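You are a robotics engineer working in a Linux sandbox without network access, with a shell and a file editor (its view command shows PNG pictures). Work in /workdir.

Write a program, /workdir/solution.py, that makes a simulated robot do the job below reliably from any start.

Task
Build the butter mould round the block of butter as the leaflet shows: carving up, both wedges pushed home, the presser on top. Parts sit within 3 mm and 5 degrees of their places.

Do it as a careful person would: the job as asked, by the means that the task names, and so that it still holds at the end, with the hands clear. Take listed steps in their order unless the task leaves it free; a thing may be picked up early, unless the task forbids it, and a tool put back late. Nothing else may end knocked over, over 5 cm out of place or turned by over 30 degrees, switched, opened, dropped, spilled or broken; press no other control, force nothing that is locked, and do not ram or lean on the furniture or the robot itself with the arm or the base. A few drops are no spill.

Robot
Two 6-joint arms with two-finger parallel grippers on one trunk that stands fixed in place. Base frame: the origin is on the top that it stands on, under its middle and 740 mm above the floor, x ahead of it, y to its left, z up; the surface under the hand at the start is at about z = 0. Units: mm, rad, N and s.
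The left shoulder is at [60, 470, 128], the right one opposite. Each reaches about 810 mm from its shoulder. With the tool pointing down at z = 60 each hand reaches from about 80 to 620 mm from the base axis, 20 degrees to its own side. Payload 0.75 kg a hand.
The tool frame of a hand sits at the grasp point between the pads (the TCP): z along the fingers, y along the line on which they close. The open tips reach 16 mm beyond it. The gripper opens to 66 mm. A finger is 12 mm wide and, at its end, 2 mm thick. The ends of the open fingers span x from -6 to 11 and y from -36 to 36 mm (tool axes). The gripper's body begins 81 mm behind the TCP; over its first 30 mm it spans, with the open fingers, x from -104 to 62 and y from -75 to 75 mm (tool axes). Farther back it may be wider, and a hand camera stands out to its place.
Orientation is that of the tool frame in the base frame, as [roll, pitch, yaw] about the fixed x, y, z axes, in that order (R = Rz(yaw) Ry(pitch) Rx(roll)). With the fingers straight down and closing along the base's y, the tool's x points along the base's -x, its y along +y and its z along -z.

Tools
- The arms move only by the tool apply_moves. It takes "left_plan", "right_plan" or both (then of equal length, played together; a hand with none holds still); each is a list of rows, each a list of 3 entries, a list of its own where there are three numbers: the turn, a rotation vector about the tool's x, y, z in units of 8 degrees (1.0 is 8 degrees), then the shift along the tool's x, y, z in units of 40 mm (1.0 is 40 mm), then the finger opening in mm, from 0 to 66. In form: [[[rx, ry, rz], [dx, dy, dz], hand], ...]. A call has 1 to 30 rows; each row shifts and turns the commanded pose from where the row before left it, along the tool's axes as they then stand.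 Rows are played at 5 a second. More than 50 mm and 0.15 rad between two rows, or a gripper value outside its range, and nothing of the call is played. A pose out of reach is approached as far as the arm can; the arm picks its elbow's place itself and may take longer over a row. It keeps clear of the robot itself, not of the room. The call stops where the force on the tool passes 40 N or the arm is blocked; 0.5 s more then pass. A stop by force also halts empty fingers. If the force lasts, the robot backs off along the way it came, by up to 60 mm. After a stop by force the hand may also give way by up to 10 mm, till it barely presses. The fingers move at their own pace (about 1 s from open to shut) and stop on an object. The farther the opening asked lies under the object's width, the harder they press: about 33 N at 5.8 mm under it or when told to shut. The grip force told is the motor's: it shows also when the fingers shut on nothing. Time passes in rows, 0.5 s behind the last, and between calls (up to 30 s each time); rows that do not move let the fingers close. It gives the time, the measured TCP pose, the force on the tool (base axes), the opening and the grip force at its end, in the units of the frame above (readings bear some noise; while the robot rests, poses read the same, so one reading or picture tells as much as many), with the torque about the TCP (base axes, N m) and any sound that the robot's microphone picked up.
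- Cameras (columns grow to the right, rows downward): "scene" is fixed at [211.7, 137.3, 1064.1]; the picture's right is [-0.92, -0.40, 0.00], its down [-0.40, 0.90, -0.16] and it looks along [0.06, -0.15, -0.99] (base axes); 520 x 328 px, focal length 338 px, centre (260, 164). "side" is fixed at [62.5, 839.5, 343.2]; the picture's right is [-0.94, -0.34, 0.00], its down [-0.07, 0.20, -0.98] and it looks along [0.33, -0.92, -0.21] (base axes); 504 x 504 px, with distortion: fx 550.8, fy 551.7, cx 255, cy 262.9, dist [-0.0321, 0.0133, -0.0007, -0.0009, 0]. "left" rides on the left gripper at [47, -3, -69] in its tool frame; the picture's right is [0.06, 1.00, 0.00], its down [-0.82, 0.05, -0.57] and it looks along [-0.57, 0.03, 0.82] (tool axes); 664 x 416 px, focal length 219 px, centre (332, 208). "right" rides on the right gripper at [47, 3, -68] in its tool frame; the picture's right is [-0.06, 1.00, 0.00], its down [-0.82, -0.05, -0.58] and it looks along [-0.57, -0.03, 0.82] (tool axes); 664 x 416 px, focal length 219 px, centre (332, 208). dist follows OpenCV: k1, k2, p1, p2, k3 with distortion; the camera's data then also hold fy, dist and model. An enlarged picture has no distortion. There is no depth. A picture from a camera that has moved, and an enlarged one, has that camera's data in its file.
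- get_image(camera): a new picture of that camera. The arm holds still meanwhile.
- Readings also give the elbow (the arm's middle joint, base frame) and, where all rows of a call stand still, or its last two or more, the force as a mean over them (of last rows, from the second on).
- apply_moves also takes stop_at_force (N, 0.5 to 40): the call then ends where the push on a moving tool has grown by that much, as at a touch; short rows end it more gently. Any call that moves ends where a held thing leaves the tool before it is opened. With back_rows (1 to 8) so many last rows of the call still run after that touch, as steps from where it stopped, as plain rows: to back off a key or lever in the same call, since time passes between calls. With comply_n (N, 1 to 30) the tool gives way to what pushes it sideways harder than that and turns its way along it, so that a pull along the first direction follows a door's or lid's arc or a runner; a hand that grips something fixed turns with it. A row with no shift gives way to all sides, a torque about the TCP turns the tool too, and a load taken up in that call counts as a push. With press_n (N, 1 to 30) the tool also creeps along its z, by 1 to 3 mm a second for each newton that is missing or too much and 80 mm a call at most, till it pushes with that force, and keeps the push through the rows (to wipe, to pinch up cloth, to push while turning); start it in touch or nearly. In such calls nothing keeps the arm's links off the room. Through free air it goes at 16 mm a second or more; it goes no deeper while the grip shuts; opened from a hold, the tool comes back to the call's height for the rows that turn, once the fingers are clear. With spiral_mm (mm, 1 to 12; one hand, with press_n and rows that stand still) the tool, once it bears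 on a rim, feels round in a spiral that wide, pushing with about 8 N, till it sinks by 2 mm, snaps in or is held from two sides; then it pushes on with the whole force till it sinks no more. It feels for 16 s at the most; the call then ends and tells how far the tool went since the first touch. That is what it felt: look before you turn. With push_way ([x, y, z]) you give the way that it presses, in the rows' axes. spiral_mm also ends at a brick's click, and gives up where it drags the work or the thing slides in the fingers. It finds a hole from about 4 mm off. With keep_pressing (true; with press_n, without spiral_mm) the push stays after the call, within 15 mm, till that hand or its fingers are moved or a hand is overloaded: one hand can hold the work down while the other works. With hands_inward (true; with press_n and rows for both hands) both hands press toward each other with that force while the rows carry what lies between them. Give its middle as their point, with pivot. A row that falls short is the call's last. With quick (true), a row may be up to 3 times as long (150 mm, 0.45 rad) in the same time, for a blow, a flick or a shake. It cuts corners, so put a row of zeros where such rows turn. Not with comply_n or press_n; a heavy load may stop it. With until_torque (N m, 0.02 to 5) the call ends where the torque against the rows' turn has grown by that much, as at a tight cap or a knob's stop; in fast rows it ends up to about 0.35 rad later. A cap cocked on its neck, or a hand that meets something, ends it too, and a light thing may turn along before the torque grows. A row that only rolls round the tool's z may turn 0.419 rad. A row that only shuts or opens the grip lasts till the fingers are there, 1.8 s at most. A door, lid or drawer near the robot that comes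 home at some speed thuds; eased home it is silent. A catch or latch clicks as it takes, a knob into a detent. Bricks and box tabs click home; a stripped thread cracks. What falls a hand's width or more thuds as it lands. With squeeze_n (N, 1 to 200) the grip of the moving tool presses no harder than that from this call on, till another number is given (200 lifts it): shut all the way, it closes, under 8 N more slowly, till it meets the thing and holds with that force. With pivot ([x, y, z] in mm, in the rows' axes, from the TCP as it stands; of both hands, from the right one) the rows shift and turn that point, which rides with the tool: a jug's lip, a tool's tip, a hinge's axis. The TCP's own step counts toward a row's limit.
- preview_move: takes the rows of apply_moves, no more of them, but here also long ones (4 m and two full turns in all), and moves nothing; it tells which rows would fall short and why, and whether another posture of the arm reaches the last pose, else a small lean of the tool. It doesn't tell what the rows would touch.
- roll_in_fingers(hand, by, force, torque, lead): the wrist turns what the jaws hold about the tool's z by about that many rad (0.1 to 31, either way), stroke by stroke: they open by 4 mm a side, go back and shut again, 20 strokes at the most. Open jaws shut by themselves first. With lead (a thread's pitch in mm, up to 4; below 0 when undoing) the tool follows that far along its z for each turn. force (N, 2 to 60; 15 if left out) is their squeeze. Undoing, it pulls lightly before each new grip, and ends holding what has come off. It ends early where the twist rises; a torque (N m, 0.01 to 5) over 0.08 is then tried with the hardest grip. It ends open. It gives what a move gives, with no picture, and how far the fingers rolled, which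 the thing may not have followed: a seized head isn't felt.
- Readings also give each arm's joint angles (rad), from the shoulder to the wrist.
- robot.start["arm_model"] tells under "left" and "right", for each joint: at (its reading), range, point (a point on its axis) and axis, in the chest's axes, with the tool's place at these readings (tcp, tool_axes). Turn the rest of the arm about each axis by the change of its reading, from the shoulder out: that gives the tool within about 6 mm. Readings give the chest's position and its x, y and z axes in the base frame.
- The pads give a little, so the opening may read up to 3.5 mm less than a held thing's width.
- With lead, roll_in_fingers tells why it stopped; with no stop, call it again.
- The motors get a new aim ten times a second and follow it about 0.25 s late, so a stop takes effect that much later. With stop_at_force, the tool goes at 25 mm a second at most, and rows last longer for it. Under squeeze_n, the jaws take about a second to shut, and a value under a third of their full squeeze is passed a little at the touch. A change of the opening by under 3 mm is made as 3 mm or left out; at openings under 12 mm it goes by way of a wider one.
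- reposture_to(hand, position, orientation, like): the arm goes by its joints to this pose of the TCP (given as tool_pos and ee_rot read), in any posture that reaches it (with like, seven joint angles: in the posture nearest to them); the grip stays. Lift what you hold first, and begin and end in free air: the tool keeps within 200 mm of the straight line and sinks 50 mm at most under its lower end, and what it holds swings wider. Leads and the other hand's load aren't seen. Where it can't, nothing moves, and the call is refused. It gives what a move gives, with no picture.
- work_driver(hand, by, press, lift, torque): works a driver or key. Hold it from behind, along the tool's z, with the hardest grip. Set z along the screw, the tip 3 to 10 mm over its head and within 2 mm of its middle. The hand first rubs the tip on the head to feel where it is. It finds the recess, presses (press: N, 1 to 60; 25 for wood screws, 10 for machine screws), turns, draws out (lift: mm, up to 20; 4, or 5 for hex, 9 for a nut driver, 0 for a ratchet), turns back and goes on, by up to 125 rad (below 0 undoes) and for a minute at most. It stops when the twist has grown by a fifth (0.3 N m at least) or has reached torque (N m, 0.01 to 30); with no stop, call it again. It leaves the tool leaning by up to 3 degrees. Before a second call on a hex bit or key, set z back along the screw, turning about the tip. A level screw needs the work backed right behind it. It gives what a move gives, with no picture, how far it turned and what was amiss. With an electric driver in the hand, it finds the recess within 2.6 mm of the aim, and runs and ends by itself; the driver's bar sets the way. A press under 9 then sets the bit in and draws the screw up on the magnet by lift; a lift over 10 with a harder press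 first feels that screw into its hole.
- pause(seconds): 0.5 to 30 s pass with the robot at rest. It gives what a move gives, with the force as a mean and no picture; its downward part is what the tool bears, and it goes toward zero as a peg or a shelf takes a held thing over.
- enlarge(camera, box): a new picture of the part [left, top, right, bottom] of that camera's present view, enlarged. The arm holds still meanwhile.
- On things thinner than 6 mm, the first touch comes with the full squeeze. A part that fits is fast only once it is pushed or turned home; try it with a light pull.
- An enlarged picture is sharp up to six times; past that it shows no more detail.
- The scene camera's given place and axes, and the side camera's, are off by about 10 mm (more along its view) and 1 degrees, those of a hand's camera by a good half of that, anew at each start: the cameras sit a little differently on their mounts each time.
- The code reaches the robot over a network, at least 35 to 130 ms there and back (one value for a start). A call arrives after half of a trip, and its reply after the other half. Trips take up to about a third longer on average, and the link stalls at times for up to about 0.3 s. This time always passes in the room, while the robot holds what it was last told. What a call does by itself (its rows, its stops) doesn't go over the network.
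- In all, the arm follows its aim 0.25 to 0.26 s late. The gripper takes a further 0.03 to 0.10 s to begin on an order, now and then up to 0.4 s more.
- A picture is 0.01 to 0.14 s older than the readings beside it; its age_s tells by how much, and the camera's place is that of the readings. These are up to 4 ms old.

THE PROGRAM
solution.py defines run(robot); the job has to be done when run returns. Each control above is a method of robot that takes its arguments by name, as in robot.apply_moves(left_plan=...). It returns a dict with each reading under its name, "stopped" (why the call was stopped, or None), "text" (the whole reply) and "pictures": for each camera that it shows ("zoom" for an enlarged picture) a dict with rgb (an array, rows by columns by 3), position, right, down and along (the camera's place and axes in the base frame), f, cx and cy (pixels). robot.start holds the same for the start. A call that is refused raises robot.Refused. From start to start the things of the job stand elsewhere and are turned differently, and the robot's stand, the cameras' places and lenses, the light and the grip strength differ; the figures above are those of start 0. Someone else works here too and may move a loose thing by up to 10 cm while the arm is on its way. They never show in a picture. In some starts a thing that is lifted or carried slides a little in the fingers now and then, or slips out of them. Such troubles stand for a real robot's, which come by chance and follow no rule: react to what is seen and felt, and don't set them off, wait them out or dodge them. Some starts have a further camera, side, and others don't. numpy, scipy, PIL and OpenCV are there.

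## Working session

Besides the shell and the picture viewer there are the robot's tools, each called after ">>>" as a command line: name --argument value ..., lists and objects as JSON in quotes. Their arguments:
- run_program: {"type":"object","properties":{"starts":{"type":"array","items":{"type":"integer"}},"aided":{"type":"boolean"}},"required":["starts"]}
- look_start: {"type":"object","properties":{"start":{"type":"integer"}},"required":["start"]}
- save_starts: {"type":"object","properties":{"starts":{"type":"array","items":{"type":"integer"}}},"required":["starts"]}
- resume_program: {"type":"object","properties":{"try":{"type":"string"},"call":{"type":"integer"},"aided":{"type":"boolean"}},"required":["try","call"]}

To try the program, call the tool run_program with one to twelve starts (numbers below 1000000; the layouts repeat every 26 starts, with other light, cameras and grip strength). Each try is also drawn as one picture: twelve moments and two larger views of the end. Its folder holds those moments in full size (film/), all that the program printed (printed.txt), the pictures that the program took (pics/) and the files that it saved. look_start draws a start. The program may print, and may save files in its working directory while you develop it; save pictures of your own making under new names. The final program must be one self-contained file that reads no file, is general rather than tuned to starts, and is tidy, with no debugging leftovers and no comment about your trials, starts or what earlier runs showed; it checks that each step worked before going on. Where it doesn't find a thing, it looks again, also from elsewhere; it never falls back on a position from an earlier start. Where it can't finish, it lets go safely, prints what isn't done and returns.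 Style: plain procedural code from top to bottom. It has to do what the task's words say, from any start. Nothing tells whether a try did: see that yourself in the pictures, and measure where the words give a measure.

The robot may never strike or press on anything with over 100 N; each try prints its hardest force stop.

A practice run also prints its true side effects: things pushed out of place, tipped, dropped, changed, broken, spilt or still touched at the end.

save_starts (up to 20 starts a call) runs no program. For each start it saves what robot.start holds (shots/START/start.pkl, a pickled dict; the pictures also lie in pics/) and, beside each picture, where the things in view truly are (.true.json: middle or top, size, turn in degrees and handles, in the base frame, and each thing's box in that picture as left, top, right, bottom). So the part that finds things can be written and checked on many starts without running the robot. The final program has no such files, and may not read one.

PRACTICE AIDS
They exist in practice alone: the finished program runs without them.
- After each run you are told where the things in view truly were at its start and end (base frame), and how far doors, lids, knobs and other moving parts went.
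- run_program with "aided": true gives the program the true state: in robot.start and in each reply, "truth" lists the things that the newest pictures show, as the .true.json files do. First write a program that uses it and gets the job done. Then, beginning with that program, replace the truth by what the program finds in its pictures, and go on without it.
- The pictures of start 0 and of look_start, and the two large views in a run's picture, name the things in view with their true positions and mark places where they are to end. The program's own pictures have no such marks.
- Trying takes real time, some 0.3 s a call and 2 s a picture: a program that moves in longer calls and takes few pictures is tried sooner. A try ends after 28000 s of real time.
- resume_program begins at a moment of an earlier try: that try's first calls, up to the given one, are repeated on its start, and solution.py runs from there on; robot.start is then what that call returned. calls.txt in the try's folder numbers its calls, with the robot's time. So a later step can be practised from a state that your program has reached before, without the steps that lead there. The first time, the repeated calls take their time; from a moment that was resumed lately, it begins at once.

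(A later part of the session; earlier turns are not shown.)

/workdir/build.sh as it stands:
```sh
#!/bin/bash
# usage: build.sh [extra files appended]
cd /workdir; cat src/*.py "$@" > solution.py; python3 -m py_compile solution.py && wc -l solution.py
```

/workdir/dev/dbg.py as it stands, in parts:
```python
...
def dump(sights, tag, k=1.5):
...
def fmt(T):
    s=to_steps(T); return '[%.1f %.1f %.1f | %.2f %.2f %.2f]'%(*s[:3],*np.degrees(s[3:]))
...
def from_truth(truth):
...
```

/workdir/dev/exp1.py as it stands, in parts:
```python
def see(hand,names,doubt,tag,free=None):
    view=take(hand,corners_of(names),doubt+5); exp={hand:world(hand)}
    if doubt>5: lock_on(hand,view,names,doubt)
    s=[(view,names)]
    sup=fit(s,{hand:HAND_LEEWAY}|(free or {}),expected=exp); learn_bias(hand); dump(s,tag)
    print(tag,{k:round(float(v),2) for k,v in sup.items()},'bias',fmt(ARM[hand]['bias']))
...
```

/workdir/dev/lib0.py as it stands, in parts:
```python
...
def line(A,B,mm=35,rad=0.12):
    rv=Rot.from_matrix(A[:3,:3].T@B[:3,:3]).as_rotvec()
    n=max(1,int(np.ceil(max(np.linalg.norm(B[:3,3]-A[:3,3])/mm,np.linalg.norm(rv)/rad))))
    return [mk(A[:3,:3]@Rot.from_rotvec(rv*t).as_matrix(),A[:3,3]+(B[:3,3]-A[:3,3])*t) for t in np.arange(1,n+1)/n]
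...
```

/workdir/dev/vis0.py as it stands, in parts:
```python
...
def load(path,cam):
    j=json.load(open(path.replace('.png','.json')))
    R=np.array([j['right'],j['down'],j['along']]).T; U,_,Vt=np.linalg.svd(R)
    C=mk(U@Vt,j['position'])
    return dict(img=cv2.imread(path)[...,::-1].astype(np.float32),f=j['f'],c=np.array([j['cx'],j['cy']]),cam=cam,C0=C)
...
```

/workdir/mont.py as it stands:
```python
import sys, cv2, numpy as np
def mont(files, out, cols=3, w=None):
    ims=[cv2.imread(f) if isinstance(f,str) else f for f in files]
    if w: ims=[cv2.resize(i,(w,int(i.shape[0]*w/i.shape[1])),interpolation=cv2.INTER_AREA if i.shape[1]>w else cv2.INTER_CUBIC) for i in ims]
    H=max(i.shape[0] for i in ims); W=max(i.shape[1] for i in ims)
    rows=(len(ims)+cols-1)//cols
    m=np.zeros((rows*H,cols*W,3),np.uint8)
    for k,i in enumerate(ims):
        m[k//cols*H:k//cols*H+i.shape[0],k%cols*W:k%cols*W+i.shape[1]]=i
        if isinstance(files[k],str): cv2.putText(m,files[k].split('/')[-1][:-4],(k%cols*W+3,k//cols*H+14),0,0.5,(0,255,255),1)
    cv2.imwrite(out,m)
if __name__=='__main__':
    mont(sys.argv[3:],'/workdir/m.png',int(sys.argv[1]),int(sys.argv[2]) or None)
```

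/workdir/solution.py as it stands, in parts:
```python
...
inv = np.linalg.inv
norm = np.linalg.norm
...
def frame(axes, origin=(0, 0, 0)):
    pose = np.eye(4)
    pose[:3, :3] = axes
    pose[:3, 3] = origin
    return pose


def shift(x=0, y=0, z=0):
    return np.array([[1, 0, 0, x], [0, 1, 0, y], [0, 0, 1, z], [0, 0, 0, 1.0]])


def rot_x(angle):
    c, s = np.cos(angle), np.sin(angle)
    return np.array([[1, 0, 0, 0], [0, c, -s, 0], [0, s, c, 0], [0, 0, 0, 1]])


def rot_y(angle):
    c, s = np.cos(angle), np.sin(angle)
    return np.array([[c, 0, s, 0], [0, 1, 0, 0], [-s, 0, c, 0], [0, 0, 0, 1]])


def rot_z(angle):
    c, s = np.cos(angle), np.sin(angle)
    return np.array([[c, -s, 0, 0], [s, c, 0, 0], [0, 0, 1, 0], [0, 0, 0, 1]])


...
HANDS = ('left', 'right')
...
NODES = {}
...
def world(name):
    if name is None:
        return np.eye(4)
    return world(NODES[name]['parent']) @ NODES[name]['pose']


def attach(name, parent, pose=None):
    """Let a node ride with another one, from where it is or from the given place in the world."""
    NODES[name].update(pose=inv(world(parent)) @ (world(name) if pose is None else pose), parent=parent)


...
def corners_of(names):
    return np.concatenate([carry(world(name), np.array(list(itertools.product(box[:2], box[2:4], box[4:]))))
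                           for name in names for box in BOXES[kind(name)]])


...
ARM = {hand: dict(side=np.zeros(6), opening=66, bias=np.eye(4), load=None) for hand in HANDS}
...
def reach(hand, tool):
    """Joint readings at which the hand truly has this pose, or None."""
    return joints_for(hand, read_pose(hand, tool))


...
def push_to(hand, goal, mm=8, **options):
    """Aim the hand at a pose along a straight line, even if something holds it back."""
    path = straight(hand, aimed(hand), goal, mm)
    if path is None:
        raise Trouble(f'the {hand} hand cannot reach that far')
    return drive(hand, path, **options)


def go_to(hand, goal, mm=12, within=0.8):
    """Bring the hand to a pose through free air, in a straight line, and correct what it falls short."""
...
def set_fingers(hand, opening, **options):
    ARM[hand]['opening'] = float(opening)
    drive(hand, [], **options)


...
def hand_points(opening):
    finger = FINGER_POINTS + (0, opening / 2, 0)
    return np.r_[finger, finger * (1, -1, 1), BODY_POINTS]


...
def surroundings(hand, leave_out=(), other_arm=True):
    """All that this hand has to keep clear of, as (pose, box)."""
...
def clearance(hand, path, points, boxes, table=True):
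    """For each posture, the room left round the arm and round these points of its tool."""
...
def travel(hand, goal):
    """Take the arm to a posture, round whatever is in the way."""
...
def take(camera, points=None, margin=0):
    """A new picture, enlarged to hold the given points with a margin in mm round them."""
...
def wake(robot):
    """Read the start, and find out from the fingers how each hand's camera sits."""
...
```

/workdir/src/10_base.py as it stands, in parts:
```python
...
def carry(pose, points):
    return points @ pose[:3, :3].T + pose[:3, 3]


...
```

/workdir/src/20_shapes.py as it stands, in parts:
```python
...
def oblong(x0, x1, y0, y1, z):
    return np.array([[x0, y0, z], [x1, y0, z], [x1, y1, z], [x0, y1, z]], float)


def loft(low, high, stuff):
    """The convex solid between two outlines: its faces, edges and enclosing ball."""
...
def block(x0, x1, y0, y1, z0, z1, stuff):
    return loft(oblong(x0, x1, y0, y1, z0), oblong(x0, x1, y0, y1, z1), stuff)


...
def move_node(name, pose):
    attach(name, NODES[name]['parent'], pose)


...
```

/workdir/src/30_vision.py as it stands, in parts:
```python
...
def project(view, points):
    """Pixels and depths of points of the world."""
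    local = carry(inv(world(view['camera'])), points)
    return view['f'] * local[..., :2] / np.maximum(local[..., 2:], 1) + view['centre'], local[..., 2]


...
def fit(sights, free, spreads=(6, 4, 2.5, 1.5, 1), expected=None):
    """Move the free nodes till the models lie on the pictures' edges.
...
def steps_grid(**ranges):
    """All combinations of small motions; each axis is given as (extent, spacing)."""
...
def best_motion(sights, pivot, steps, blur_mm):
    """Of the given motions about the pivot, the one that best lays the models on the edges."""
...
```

View /workdir/m1.png

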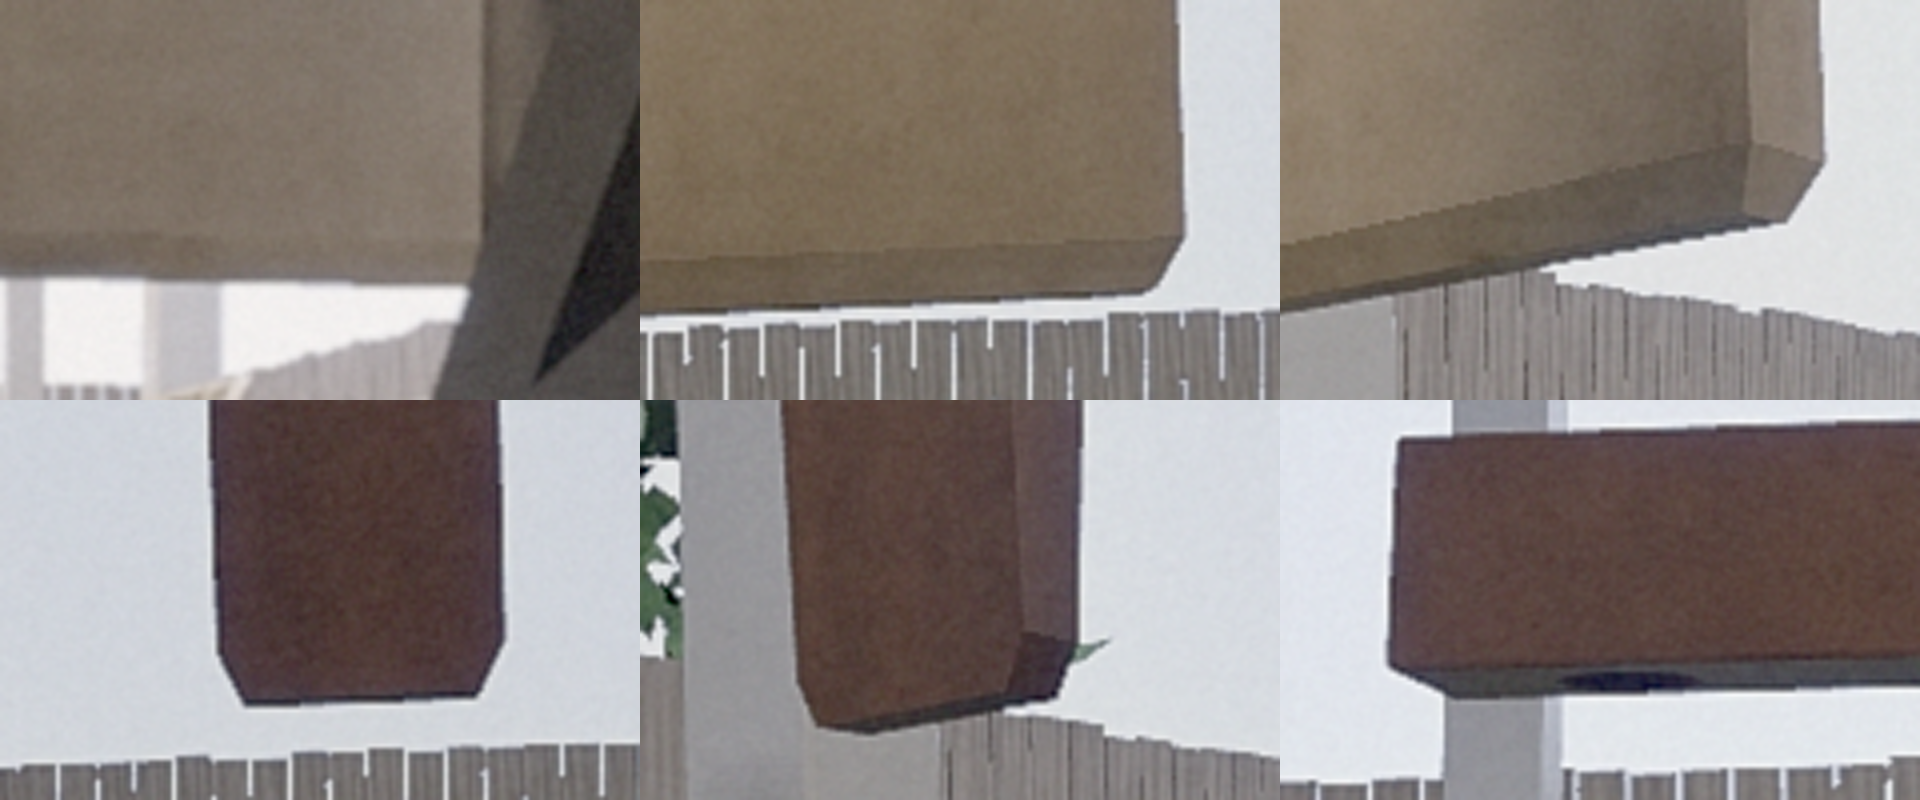

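View /workdir/m.png

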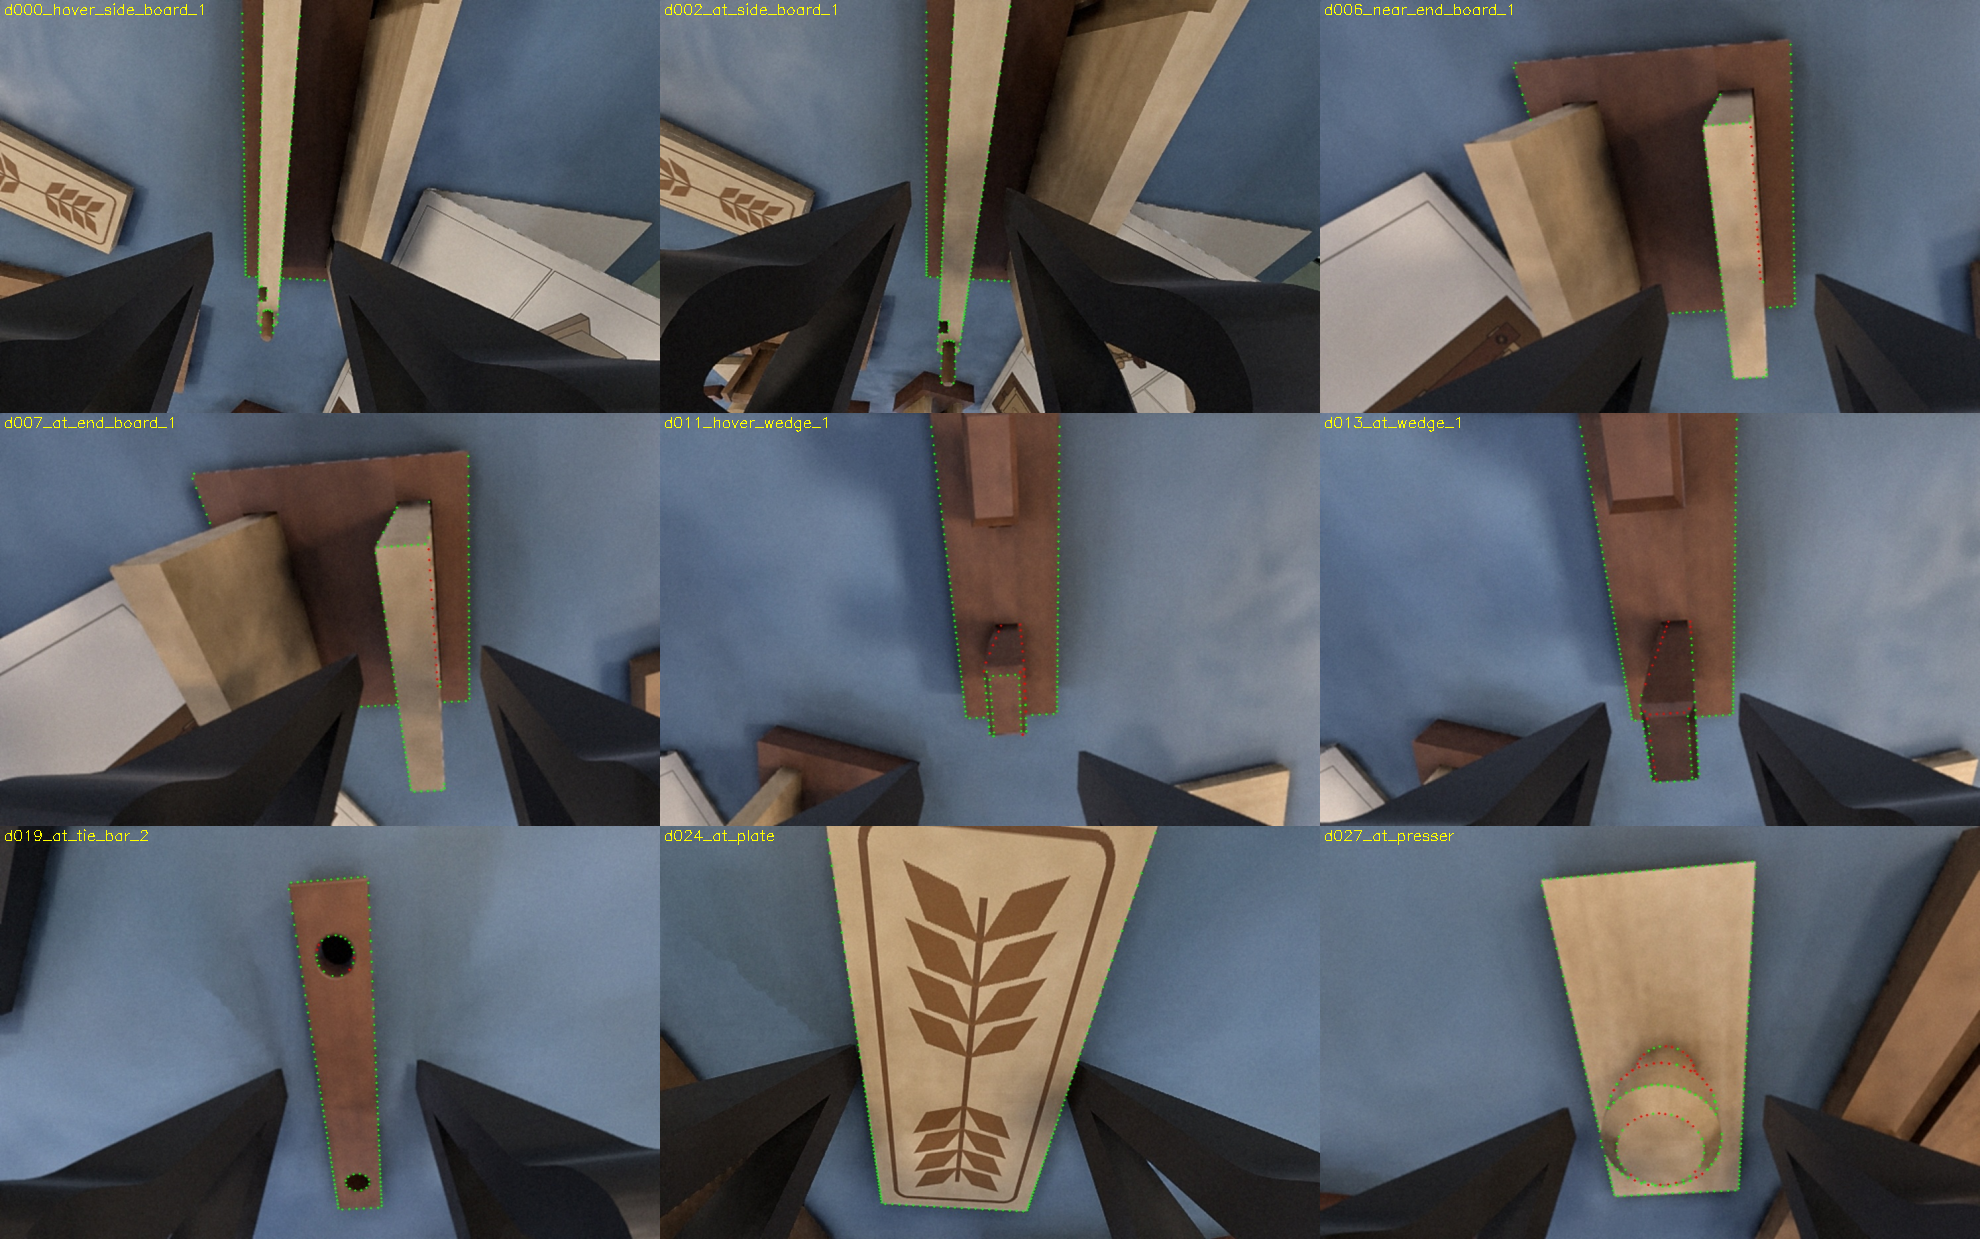

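```bash
cd /workdir
python3 - <<'E'
s=open('/workdir/dev/exp1.py').read()
head=s[:s.index('def run')]
open('/workdir/dev/exp2.py','w').write(head+'''
def observe(o,P,eye):
    w=P-eye; w/=norm(w); r=np.cross(w,(0,0,1)); r/=norm(r); best=None
    for roll in (0,np.pi,np.pi/2,-np.pi/2):
      for up in (0,0.3,-0.3):
        T=frame(np.c_[r,np.cross(w,r),w],eye)@rot_z(roll)@rot_x(up)@inv(NODES[o+' camera']['pose']); q=reach(o,T)
        if q is not None and clearance(o,[q],hand_points(66),surroundings(o))[0]>20 and (best is None or abs(q[3])<abs(best[3])): best=q
    travel(o,best)
def grab(name,rack,hand,depth,width,**kw):
    home=world(name); names=[name]+([rack] if rack else []); c=[]
    for flip in (rot_x(np.pi),rot_y(np.pi)):
        g=shift(z=depth)@flip@shift(x=-3.5,z=-16); q=reach(hand,shift(z=70)@home@g)
        if q is not None: c.append((abs(q[5]),q,g))
    _,q,g=min(c,key=lambda x:x[0])
    set_fingers(hand,min(66,width+24))
    travel(hand,q); see(hand,names,25,'hover '+name)
    go_to(hand,shift(z=30)@home@g); see(hand,names,4,'near '+name)
    go_to(hand,home@g)
    set_fingers(hand,0,**kw); print(' gap',ARM[hand]['gap'],'off',fmt(inv(home@g)@world(hand)),ARM[hand]['force'])
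    attach(name,hand); ARM[hand]['load']=name
    go_to(hand,shift(z=50)@world(hand),5); print(' gap',ARM[hand]['gap'],ARM[hand]['force'])
    return home,g
def back(name,rack,hand,home,g,width):
    travel(hand,reach(hand,shift(z=50)@home@g))
    if rack: see(hand,[rack],15,'back '+name)
    go_to(hand,shift(z=32 if rack else 10)@home@g)
    print(' push',push_to(hand,shift(z=-1)@home@g,3),fmt(inv(home@g)@world(hand)),ARM[hand]['force'])
    set_fingers(hand,min(66,width+24)); attach(name,None,home); ARM[hand]['load']=None
    push_to(hand,shift(z=70)@home@g)
def run(robot):
    wake(robot); from_truth(robot.start['truth'])
    park=np.array([0,-0.3,1.3,0,1.9,0])
    for h in HANDS: travel(h,park)
    home,g=grab('wedge 1','wedge rack','right',80,13)
    P=np.array([300,-130,175.])
    observe('left',P+(0,0,40),np.array([300,50,215.]))
    for k,a in enumerate((0,np.pi/2,np.pi,-np.pi/2,np.pi/2+0.1)):
        q=reach('right',shift(*P)@rot_z(a)@g)
        if q is None: print('no',a); continue
        travel('right',q); v=take('left',corners_of(['wedge 1']),20); dump([(v,['wedge 1'])],'prof'); _pickle.dump((v,NODES),open(f'w{k}.pkl','wb'))
    travel('left',park); back('wedge 1','wedge rack','right',home,g,13); travel('right',park)
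    home,g=grab('plate',None,'left',4,58)
    T=shift(300,150,260)@rot_x(-0.9)@g
    q=reach('left',T)
    if q is None: q=reach('left',T@rot_z(np.pi))
    travel('left',q); observe('right',np.array([300,150,260.]),np.array([300,-40,240.])); v=take('right',corners_of(['plate']),25); dump([(v,['plate'])],'prof')
    travel('right',park); back('plate',None,'left',home,g,58)
    for n in (4,):
        home,g=grab('butter',None,'left',24,53,squeeze_n=n)
        r=robot.pause(seconds=3); print(r['left_grip_force'],r['left_finger_gap'],r['left_wrist_force'],[t for t in r['truth'] if 'cold' in t['name']])
        v=take('left',corners_of(['butter']),10); dump([(v,['butter'])],'prof')
        back('butter',None,'left',home,g,53)
    for k in range(6):
        p=robot.enlarge(camera='left',box=[200,100,400,230])['pictures']['zoom']; print(p['position'],p['along'])
''')
E
./build.sh dev/dbg.py dev/exp2.py
```

```text
891 solution.py
```

>>> run_program --starts '[10]' --aided true

```text
start 10: the program ran to its end; ended at 191 s after 108 calls; force stops 0; side effects: none; picture: runs/010_start10/film.png
truly, at the start (base frame, mm): butter mould bed middle [269.0, 44.0, 32.0], turned -7.0 degrees; carved wheat plate middle [263.0, 202.0, 8.0], turned -21.0 degrees; block of cold butter middle [237.0, 425.0, 28.0], turned -87.0 degrees; grooved side board middle [427.0, 263.0, 61.0], turned -83.0 degrees; grooved side board middle [478.0, 269.0, 61.0], turned -83.0 degrees; end board middle [441.0, -111.0, 48.0], turned -23.0 degrees; end board middle [489.0, -131.0, 48.0], turned -23.0 degrees; wedge middle [341.0, -217.0, 57.0], turned -93.0 degrees; tie bar middle [103.0, -186.0, 8.0], turned -67.0 degrees; wedge middle [338.0, -279.0, 57.0], turned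 -93.0 degrees; tie bar middle [191.0, -335.0, 8.0], turned -92.0 degrees; presser middle [231.0, -86.0, 30.0], turned 9.0 degrees; long drying block middle [452.0, 266.0, 12.0], turned -83.0 degrees; wedge block middle [339.0, -248.0, 18.0], turned -93.0 degrees; short drying block middle [465.0, -121.0, 12.0], turned -113.0 degrees; butter slab middle [271.0, 417.0, 3.0], turned -68.0 degrees
truly, at the end (base frame, mm): butter mould bed middle [269.0, 44.0, 32.0], turned -7.0 degrees; carved wheat plate middle [263.0, 202.0, 8.0], turned -21.0 degrees; block of cold butter middle [238.0, 426.0, 28.0], turned -86.0 degrees; grooved side board middle [427.0, 263.0, 61.0], turned -83.0 degrees; grooved side board middle [478.0, 269.0, 61.0], turned -83.0 degrees; end board middle [441.0, -111.0, 48.0], turned -23.0 degrees; end board middle [489.0, -131.0, 48.0], turned -23.0 degrees; wedge middle [337.0, -217.0, 57.0], turned -91.0 degrees; tie bar middle [103.0, -186.0, 8.0], turned -67.0 degrees; wedge middle [335.0, -279.0, 57.0], turned -91.0 degrees; tie bar middle [191.0, -335.0, 8.0], turned -92.0 degrees; presser middle [231.0, -86.0, 30.0], turned 9.0 degrees; butter slab middle [271.0, 417.0, 3.0], turned -68.0 degrees; long drying block middle [452.0, 266.0, 12.0], turned -83.0 degrees; wedge block middle [336.0, -248.0, 18.0], turned -91.0 degrees
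hover wedge 1 {'wedge 1': 0.65, 'wedge rack': 0.95} bias [-0.1 11.0 -2.4 | 0.14 -1.33 -1.51]
near wedge 1 {'wedge 1': 0.6, 'wedge rack': 0.96} bias [-0.6 8.1 -1.3 | 1.05 -1.51 -1.45]
 gap 12.1 off [0.5 2.3 1.5 | -0.74 0.27 -0.14] [-0.1 -2.2 -0.9]
 gap 12.1 [-1.  -0.1 -2.5]
back wedge 1 {'wedge rack': 0.95} bias [2.7 8.3 -2.0 | 0.98 -2.17 -3.56]
 push None [1.0 -0.2 1.0 | 0.33 -0.06 0.25] [1.1 0.1 1.9]
hover plate {'plate': 0.97} bias [-3.8 -5.2 1.3 | -2.60 0.51 -0.45]
near plate {'plate': 0.97} bias [-3.7 -4.4 1.2 | -2.85 0.73 -0.26]
 gap 57.4 off [0.4 0.8 -0.4 | -0.20 0.18 -0.01] [-1.4  1.5  0.6]
 gap 57.4 [ 1.9 -2.3 -0.9]
 push None [0.4 -0.2 -0.5 | 0.03 0.06 0.04] [-1.5 -0.6  8.4]
hover butter {'butter': 0.87} bias [-0.4 -5.5 2.1 | -2.20 -0.46 -1.01]
near butter {'butter': 0.91} bias [-0.7 -4.8 1.9 | -2.29 -1.34 -0.60]
 gap 51.1 off [-0.9 -1.7 -1.6 | -0.04 -0.18 0.24] [ 1.6 -0.7  1.3]
 gap 50.8 [ 2.3 -0.4 -2.3]
3.7 50.8 [2.8, 0.1, -2.2] [{'name': 'block of cold butter', 'centre': [236.0, 425.0, 80.0], 'size': [112.0, 53.0, 44.0], 'yaw': -87.0, 'tilt': 1, 'foot_top_z': [58.0, 103.0]}]
 push None [0.1 1.7 -0.1 | -0.19 0.21 -0.34] [-2.1  1.3  5.6]
[232.8 470.5 185.5] [ 0.05 -0.54 -0.84]
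[232.8 470.5 185.5] [ 0.05 -0.54 -0.84]
[232.8 470.5 185.5] [ 0.05 -0.54 -0.84]
[232.8 470.5 185.5] [ 0.05 -0.54 -0.84]
[232.8 470.5 185.5] [ 0.05 -0.54 -0.84]
[232.8 470.5 185.6] [ 0.05 -0.54 -0.84]
```

```bash
cd /workdir; python3 mont.py 3 660 runs/010_start10/d*prof*.jpg; python3 -c "
import json;print(open('/workdir/runs/010_start10/pics/'+sorted(__import__('os').listdir('/workdir/runs/010_start10/pics'))[-2]).read())
import pickle;d=pickle.load(open('/workdir/shots/0/start.pkl','rb'));print({k:v for k,v in d['pictures']['left'].items() if k!='rgb'}); import numpy as np; print(repr(d['pictures']['left']['along'].tolist()))"
```

```text
{"position": [232.8, 470.5, 185.6], "right": [0.9923, 0.1228, -0.0149], "down": [0.1113, -0.8343, 0.5399], "along": [0.0538, -0.5374, -0.8416], "f": 700.8, "cx": 434.4, "cy": 345.6, "age_s": 0.043}
{'position': array([279.6, 131.3, 286. ]), 'right': array([-0.0534,  0.9984,  0.0177]), 'down': array([0.8253, 0.0342, 0.5637]), 'along': array([ 0.5622,  0.0447, -0.8258]), 'f': 219.0, 'cx': 332.0, 'cy': 208.0, 'age_s': 0.036}
[0.5622, 0.0447, -0.8258]
```

View /workdir/m.png

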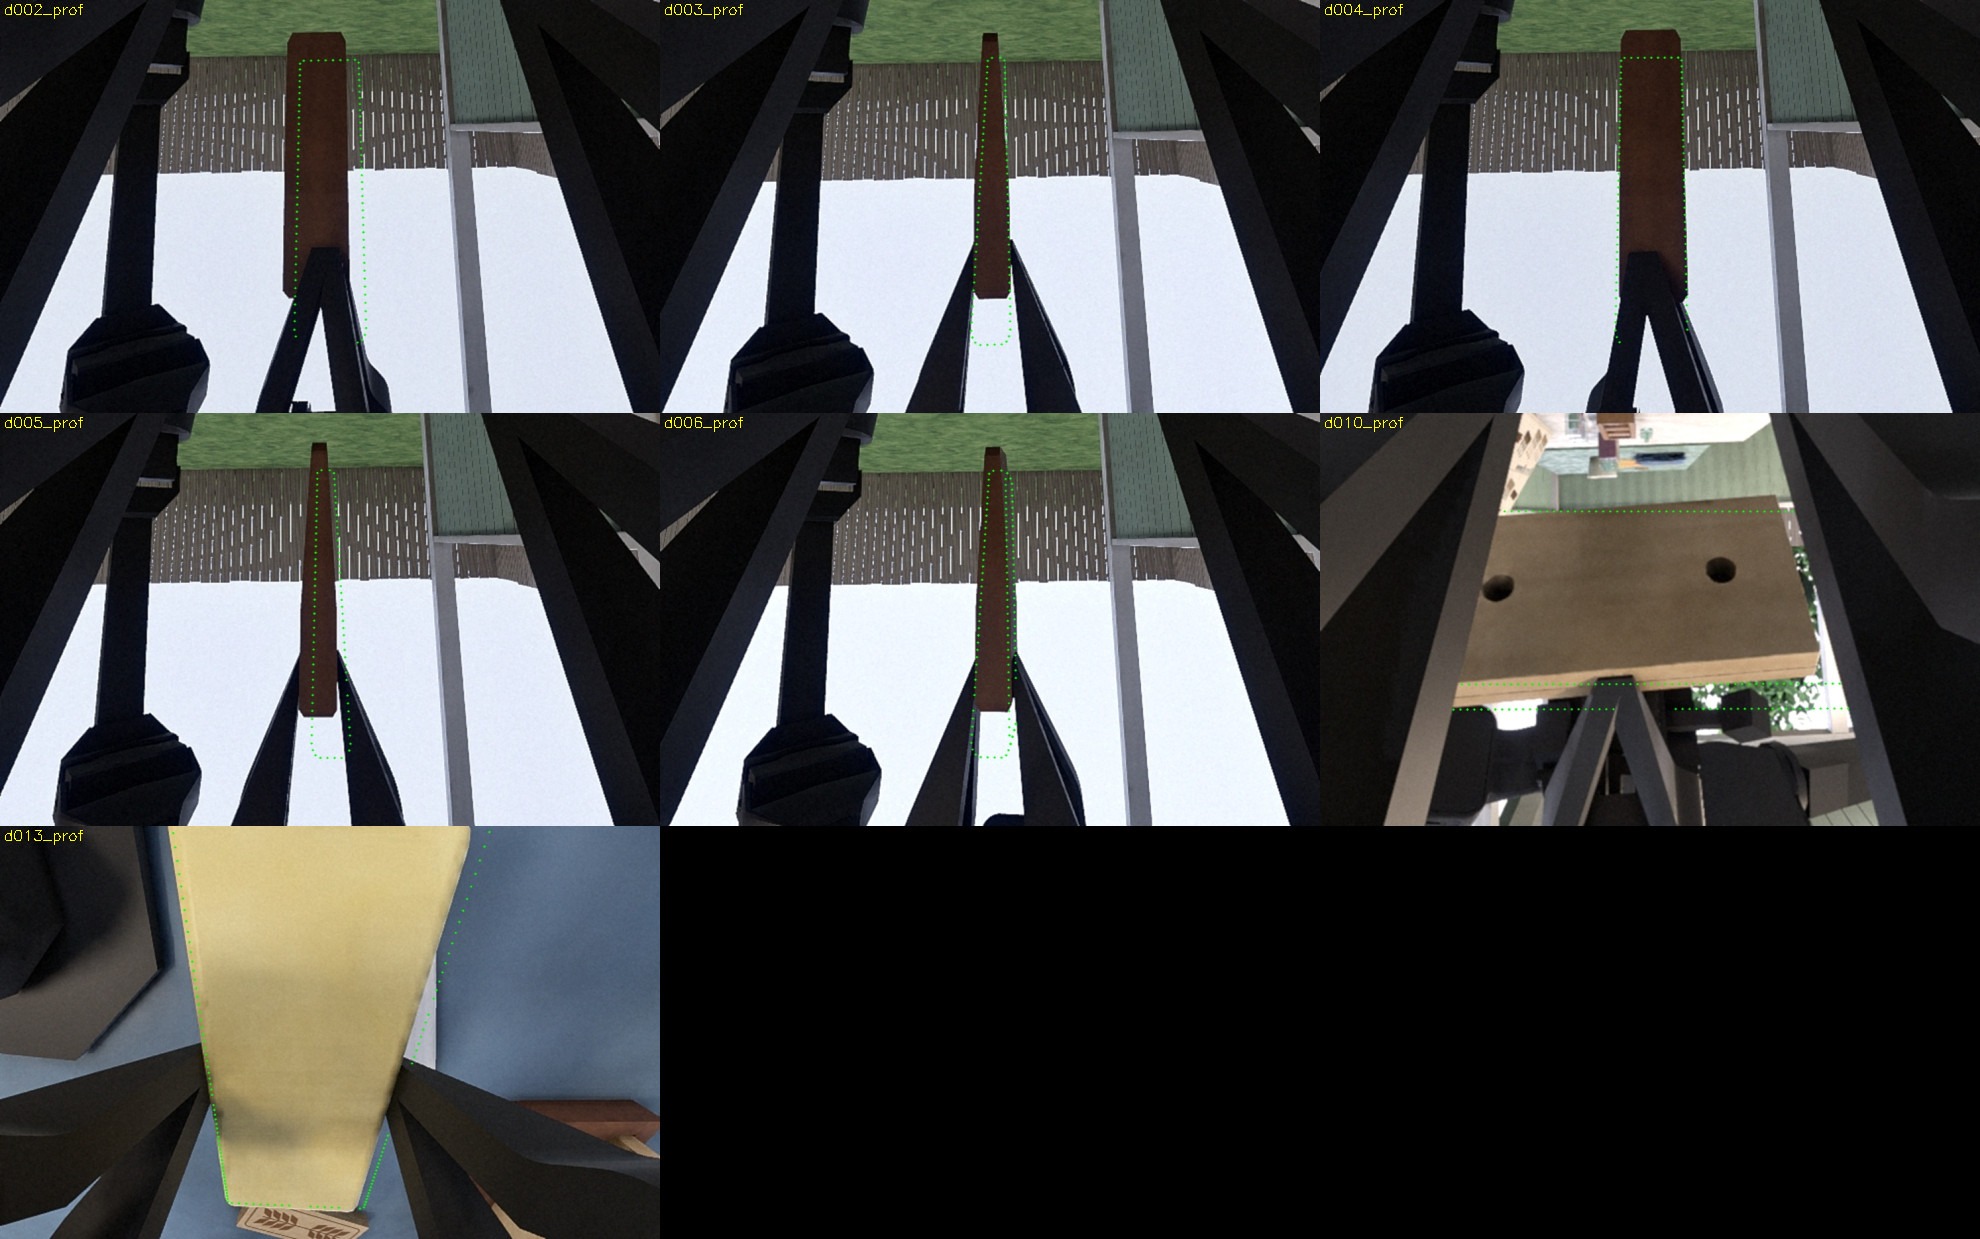

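```bash
cd /workdir; cat src/10_base.py src/20_shapes.py src/30_vision.py src/40_motion.py src/50_look.py dev/dbg.py > dev/lib1.py; cat > dev/t2.py <<'E'
import sys,pickle; sys.path[:0]=['/workdir/dev']
from lib1 import *
import lib1
R='/workdir/runs/010_start10/'
ims=[]
for k in (1,3):
    v,N=pickle.load(open(R+f'w{k}.pkl','rb')); NODES.clear(); NODES.update(N)
    im=v['rgb']; 
    # rectify onto the plane x=+-12 of the wedge after a fit of a symmetric model
    NODES['wedge 1']['solids']=[loft(oblong(-12,12,-3,3,0),oblong(-12,12,-6.5,6.5,58),'walnut'),block(-12,12,-6.5,6.5,58,95,'walnut'),loft(oblong(-12,12,-6.5,6.5,95),oblong(-10.2,10.2,-4.7,4.7,97),'walnut')]
    s=[(v,['wedge 1'])]; W=world('wedge 1')
    move_node('right',best_motion(s,W,steps_grid(y=(12,1),z=(20,1),rx=(0.04,0.01)),1)@world('right'))
    print(fit(s,{'right':(8,8,8,.02,.02,.02)}))
    W=world('wedge 1'); sx=np.sign((inv(W)@world('left camera'))[0,3])
    ys=np.arange(-12,12,0.1); zs=np.arange(-4,101,0.1)
    P=np.stack([np.full((len(ys),len(zs)),12*sx),*np.meshgrid(ys,zs,indexing='ij')],-1)
    u=(project(v,carry(W,P))[0]-0.5).astype(np.float32); r=cv2.remap(im,u,None,cv2.INTER_CUBIC)
    red=(r[...,0]-r[...,1])/(r.sum(-1)+30); g=r[...,1]
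    for z in range(2,96,6):
        i=int((z+4)*10); p=g[:,i-10:i+10].mean(1); d=np.gradient(p); a=np.argmin(d[:110]); b=130+np.argmax(d[130:]); print(z,'%.1f %.1f'%(ys[a],ys[b]),end=' | ')
    print()
    o=(255*np.clip(r[...,::-1]/255,0,1)**0.6).astype(np.uint8).copy()
    for z in range(0,100,10): cv2.line(o,((z+4)*10,0),((z+4)*10,15),(0,0,255))
    for y in (-6.5,6.5): cv2.line(o,(0,int((y+12)*10)),(1049,int((y+12)*10)),(0,255,255))
    ims.append(o)
cv2.imwrite('/workdir/m.png',np.vstack(ims))
E
python3 dev/t2.py
```

```text
{'wedge 1': np.float64(0.7777777777777778)}
2 -3.1 3.2 | 8 -3.5 3.6 | 14 -5.7 5.4 | 20 -9.6 4.2 | 26 -4.4 9.2 | 32 -9.3 5.0 | 38 -5.3 5.3 | 44 -9.4 9.4 | 50 -9.2 9.3 | 56 -9.1 9.3 | 62 -6.5 6.4 | 68 -6.6 6.4 | 74 -6.5 6.4 | 80 -8.7 7.5 | 86 -6.6 10.2 | 92 -6.4 6.4 | 
{'wedge 1': np.float64(0.78)}
2 -3.2 3.0 | 8 -3.6 3.5 | 14 -3.9 3.8 | 20 -4.2 7.3 | 26 -6.8 7.2 | 32 -10.5 10.9 | 38 -10.3 7.5 | 44 -5.5 7.4 | 50 -6.7 11.0 | 56 -6.1 6.2 | 62 -6.5 6.6 | 68 -6.4 6.5 | 74 -6.3 6.5 | 80 -8.1 9.4 | 86 -11.0 6.4 | 92 -6.3 6.4 | 
```

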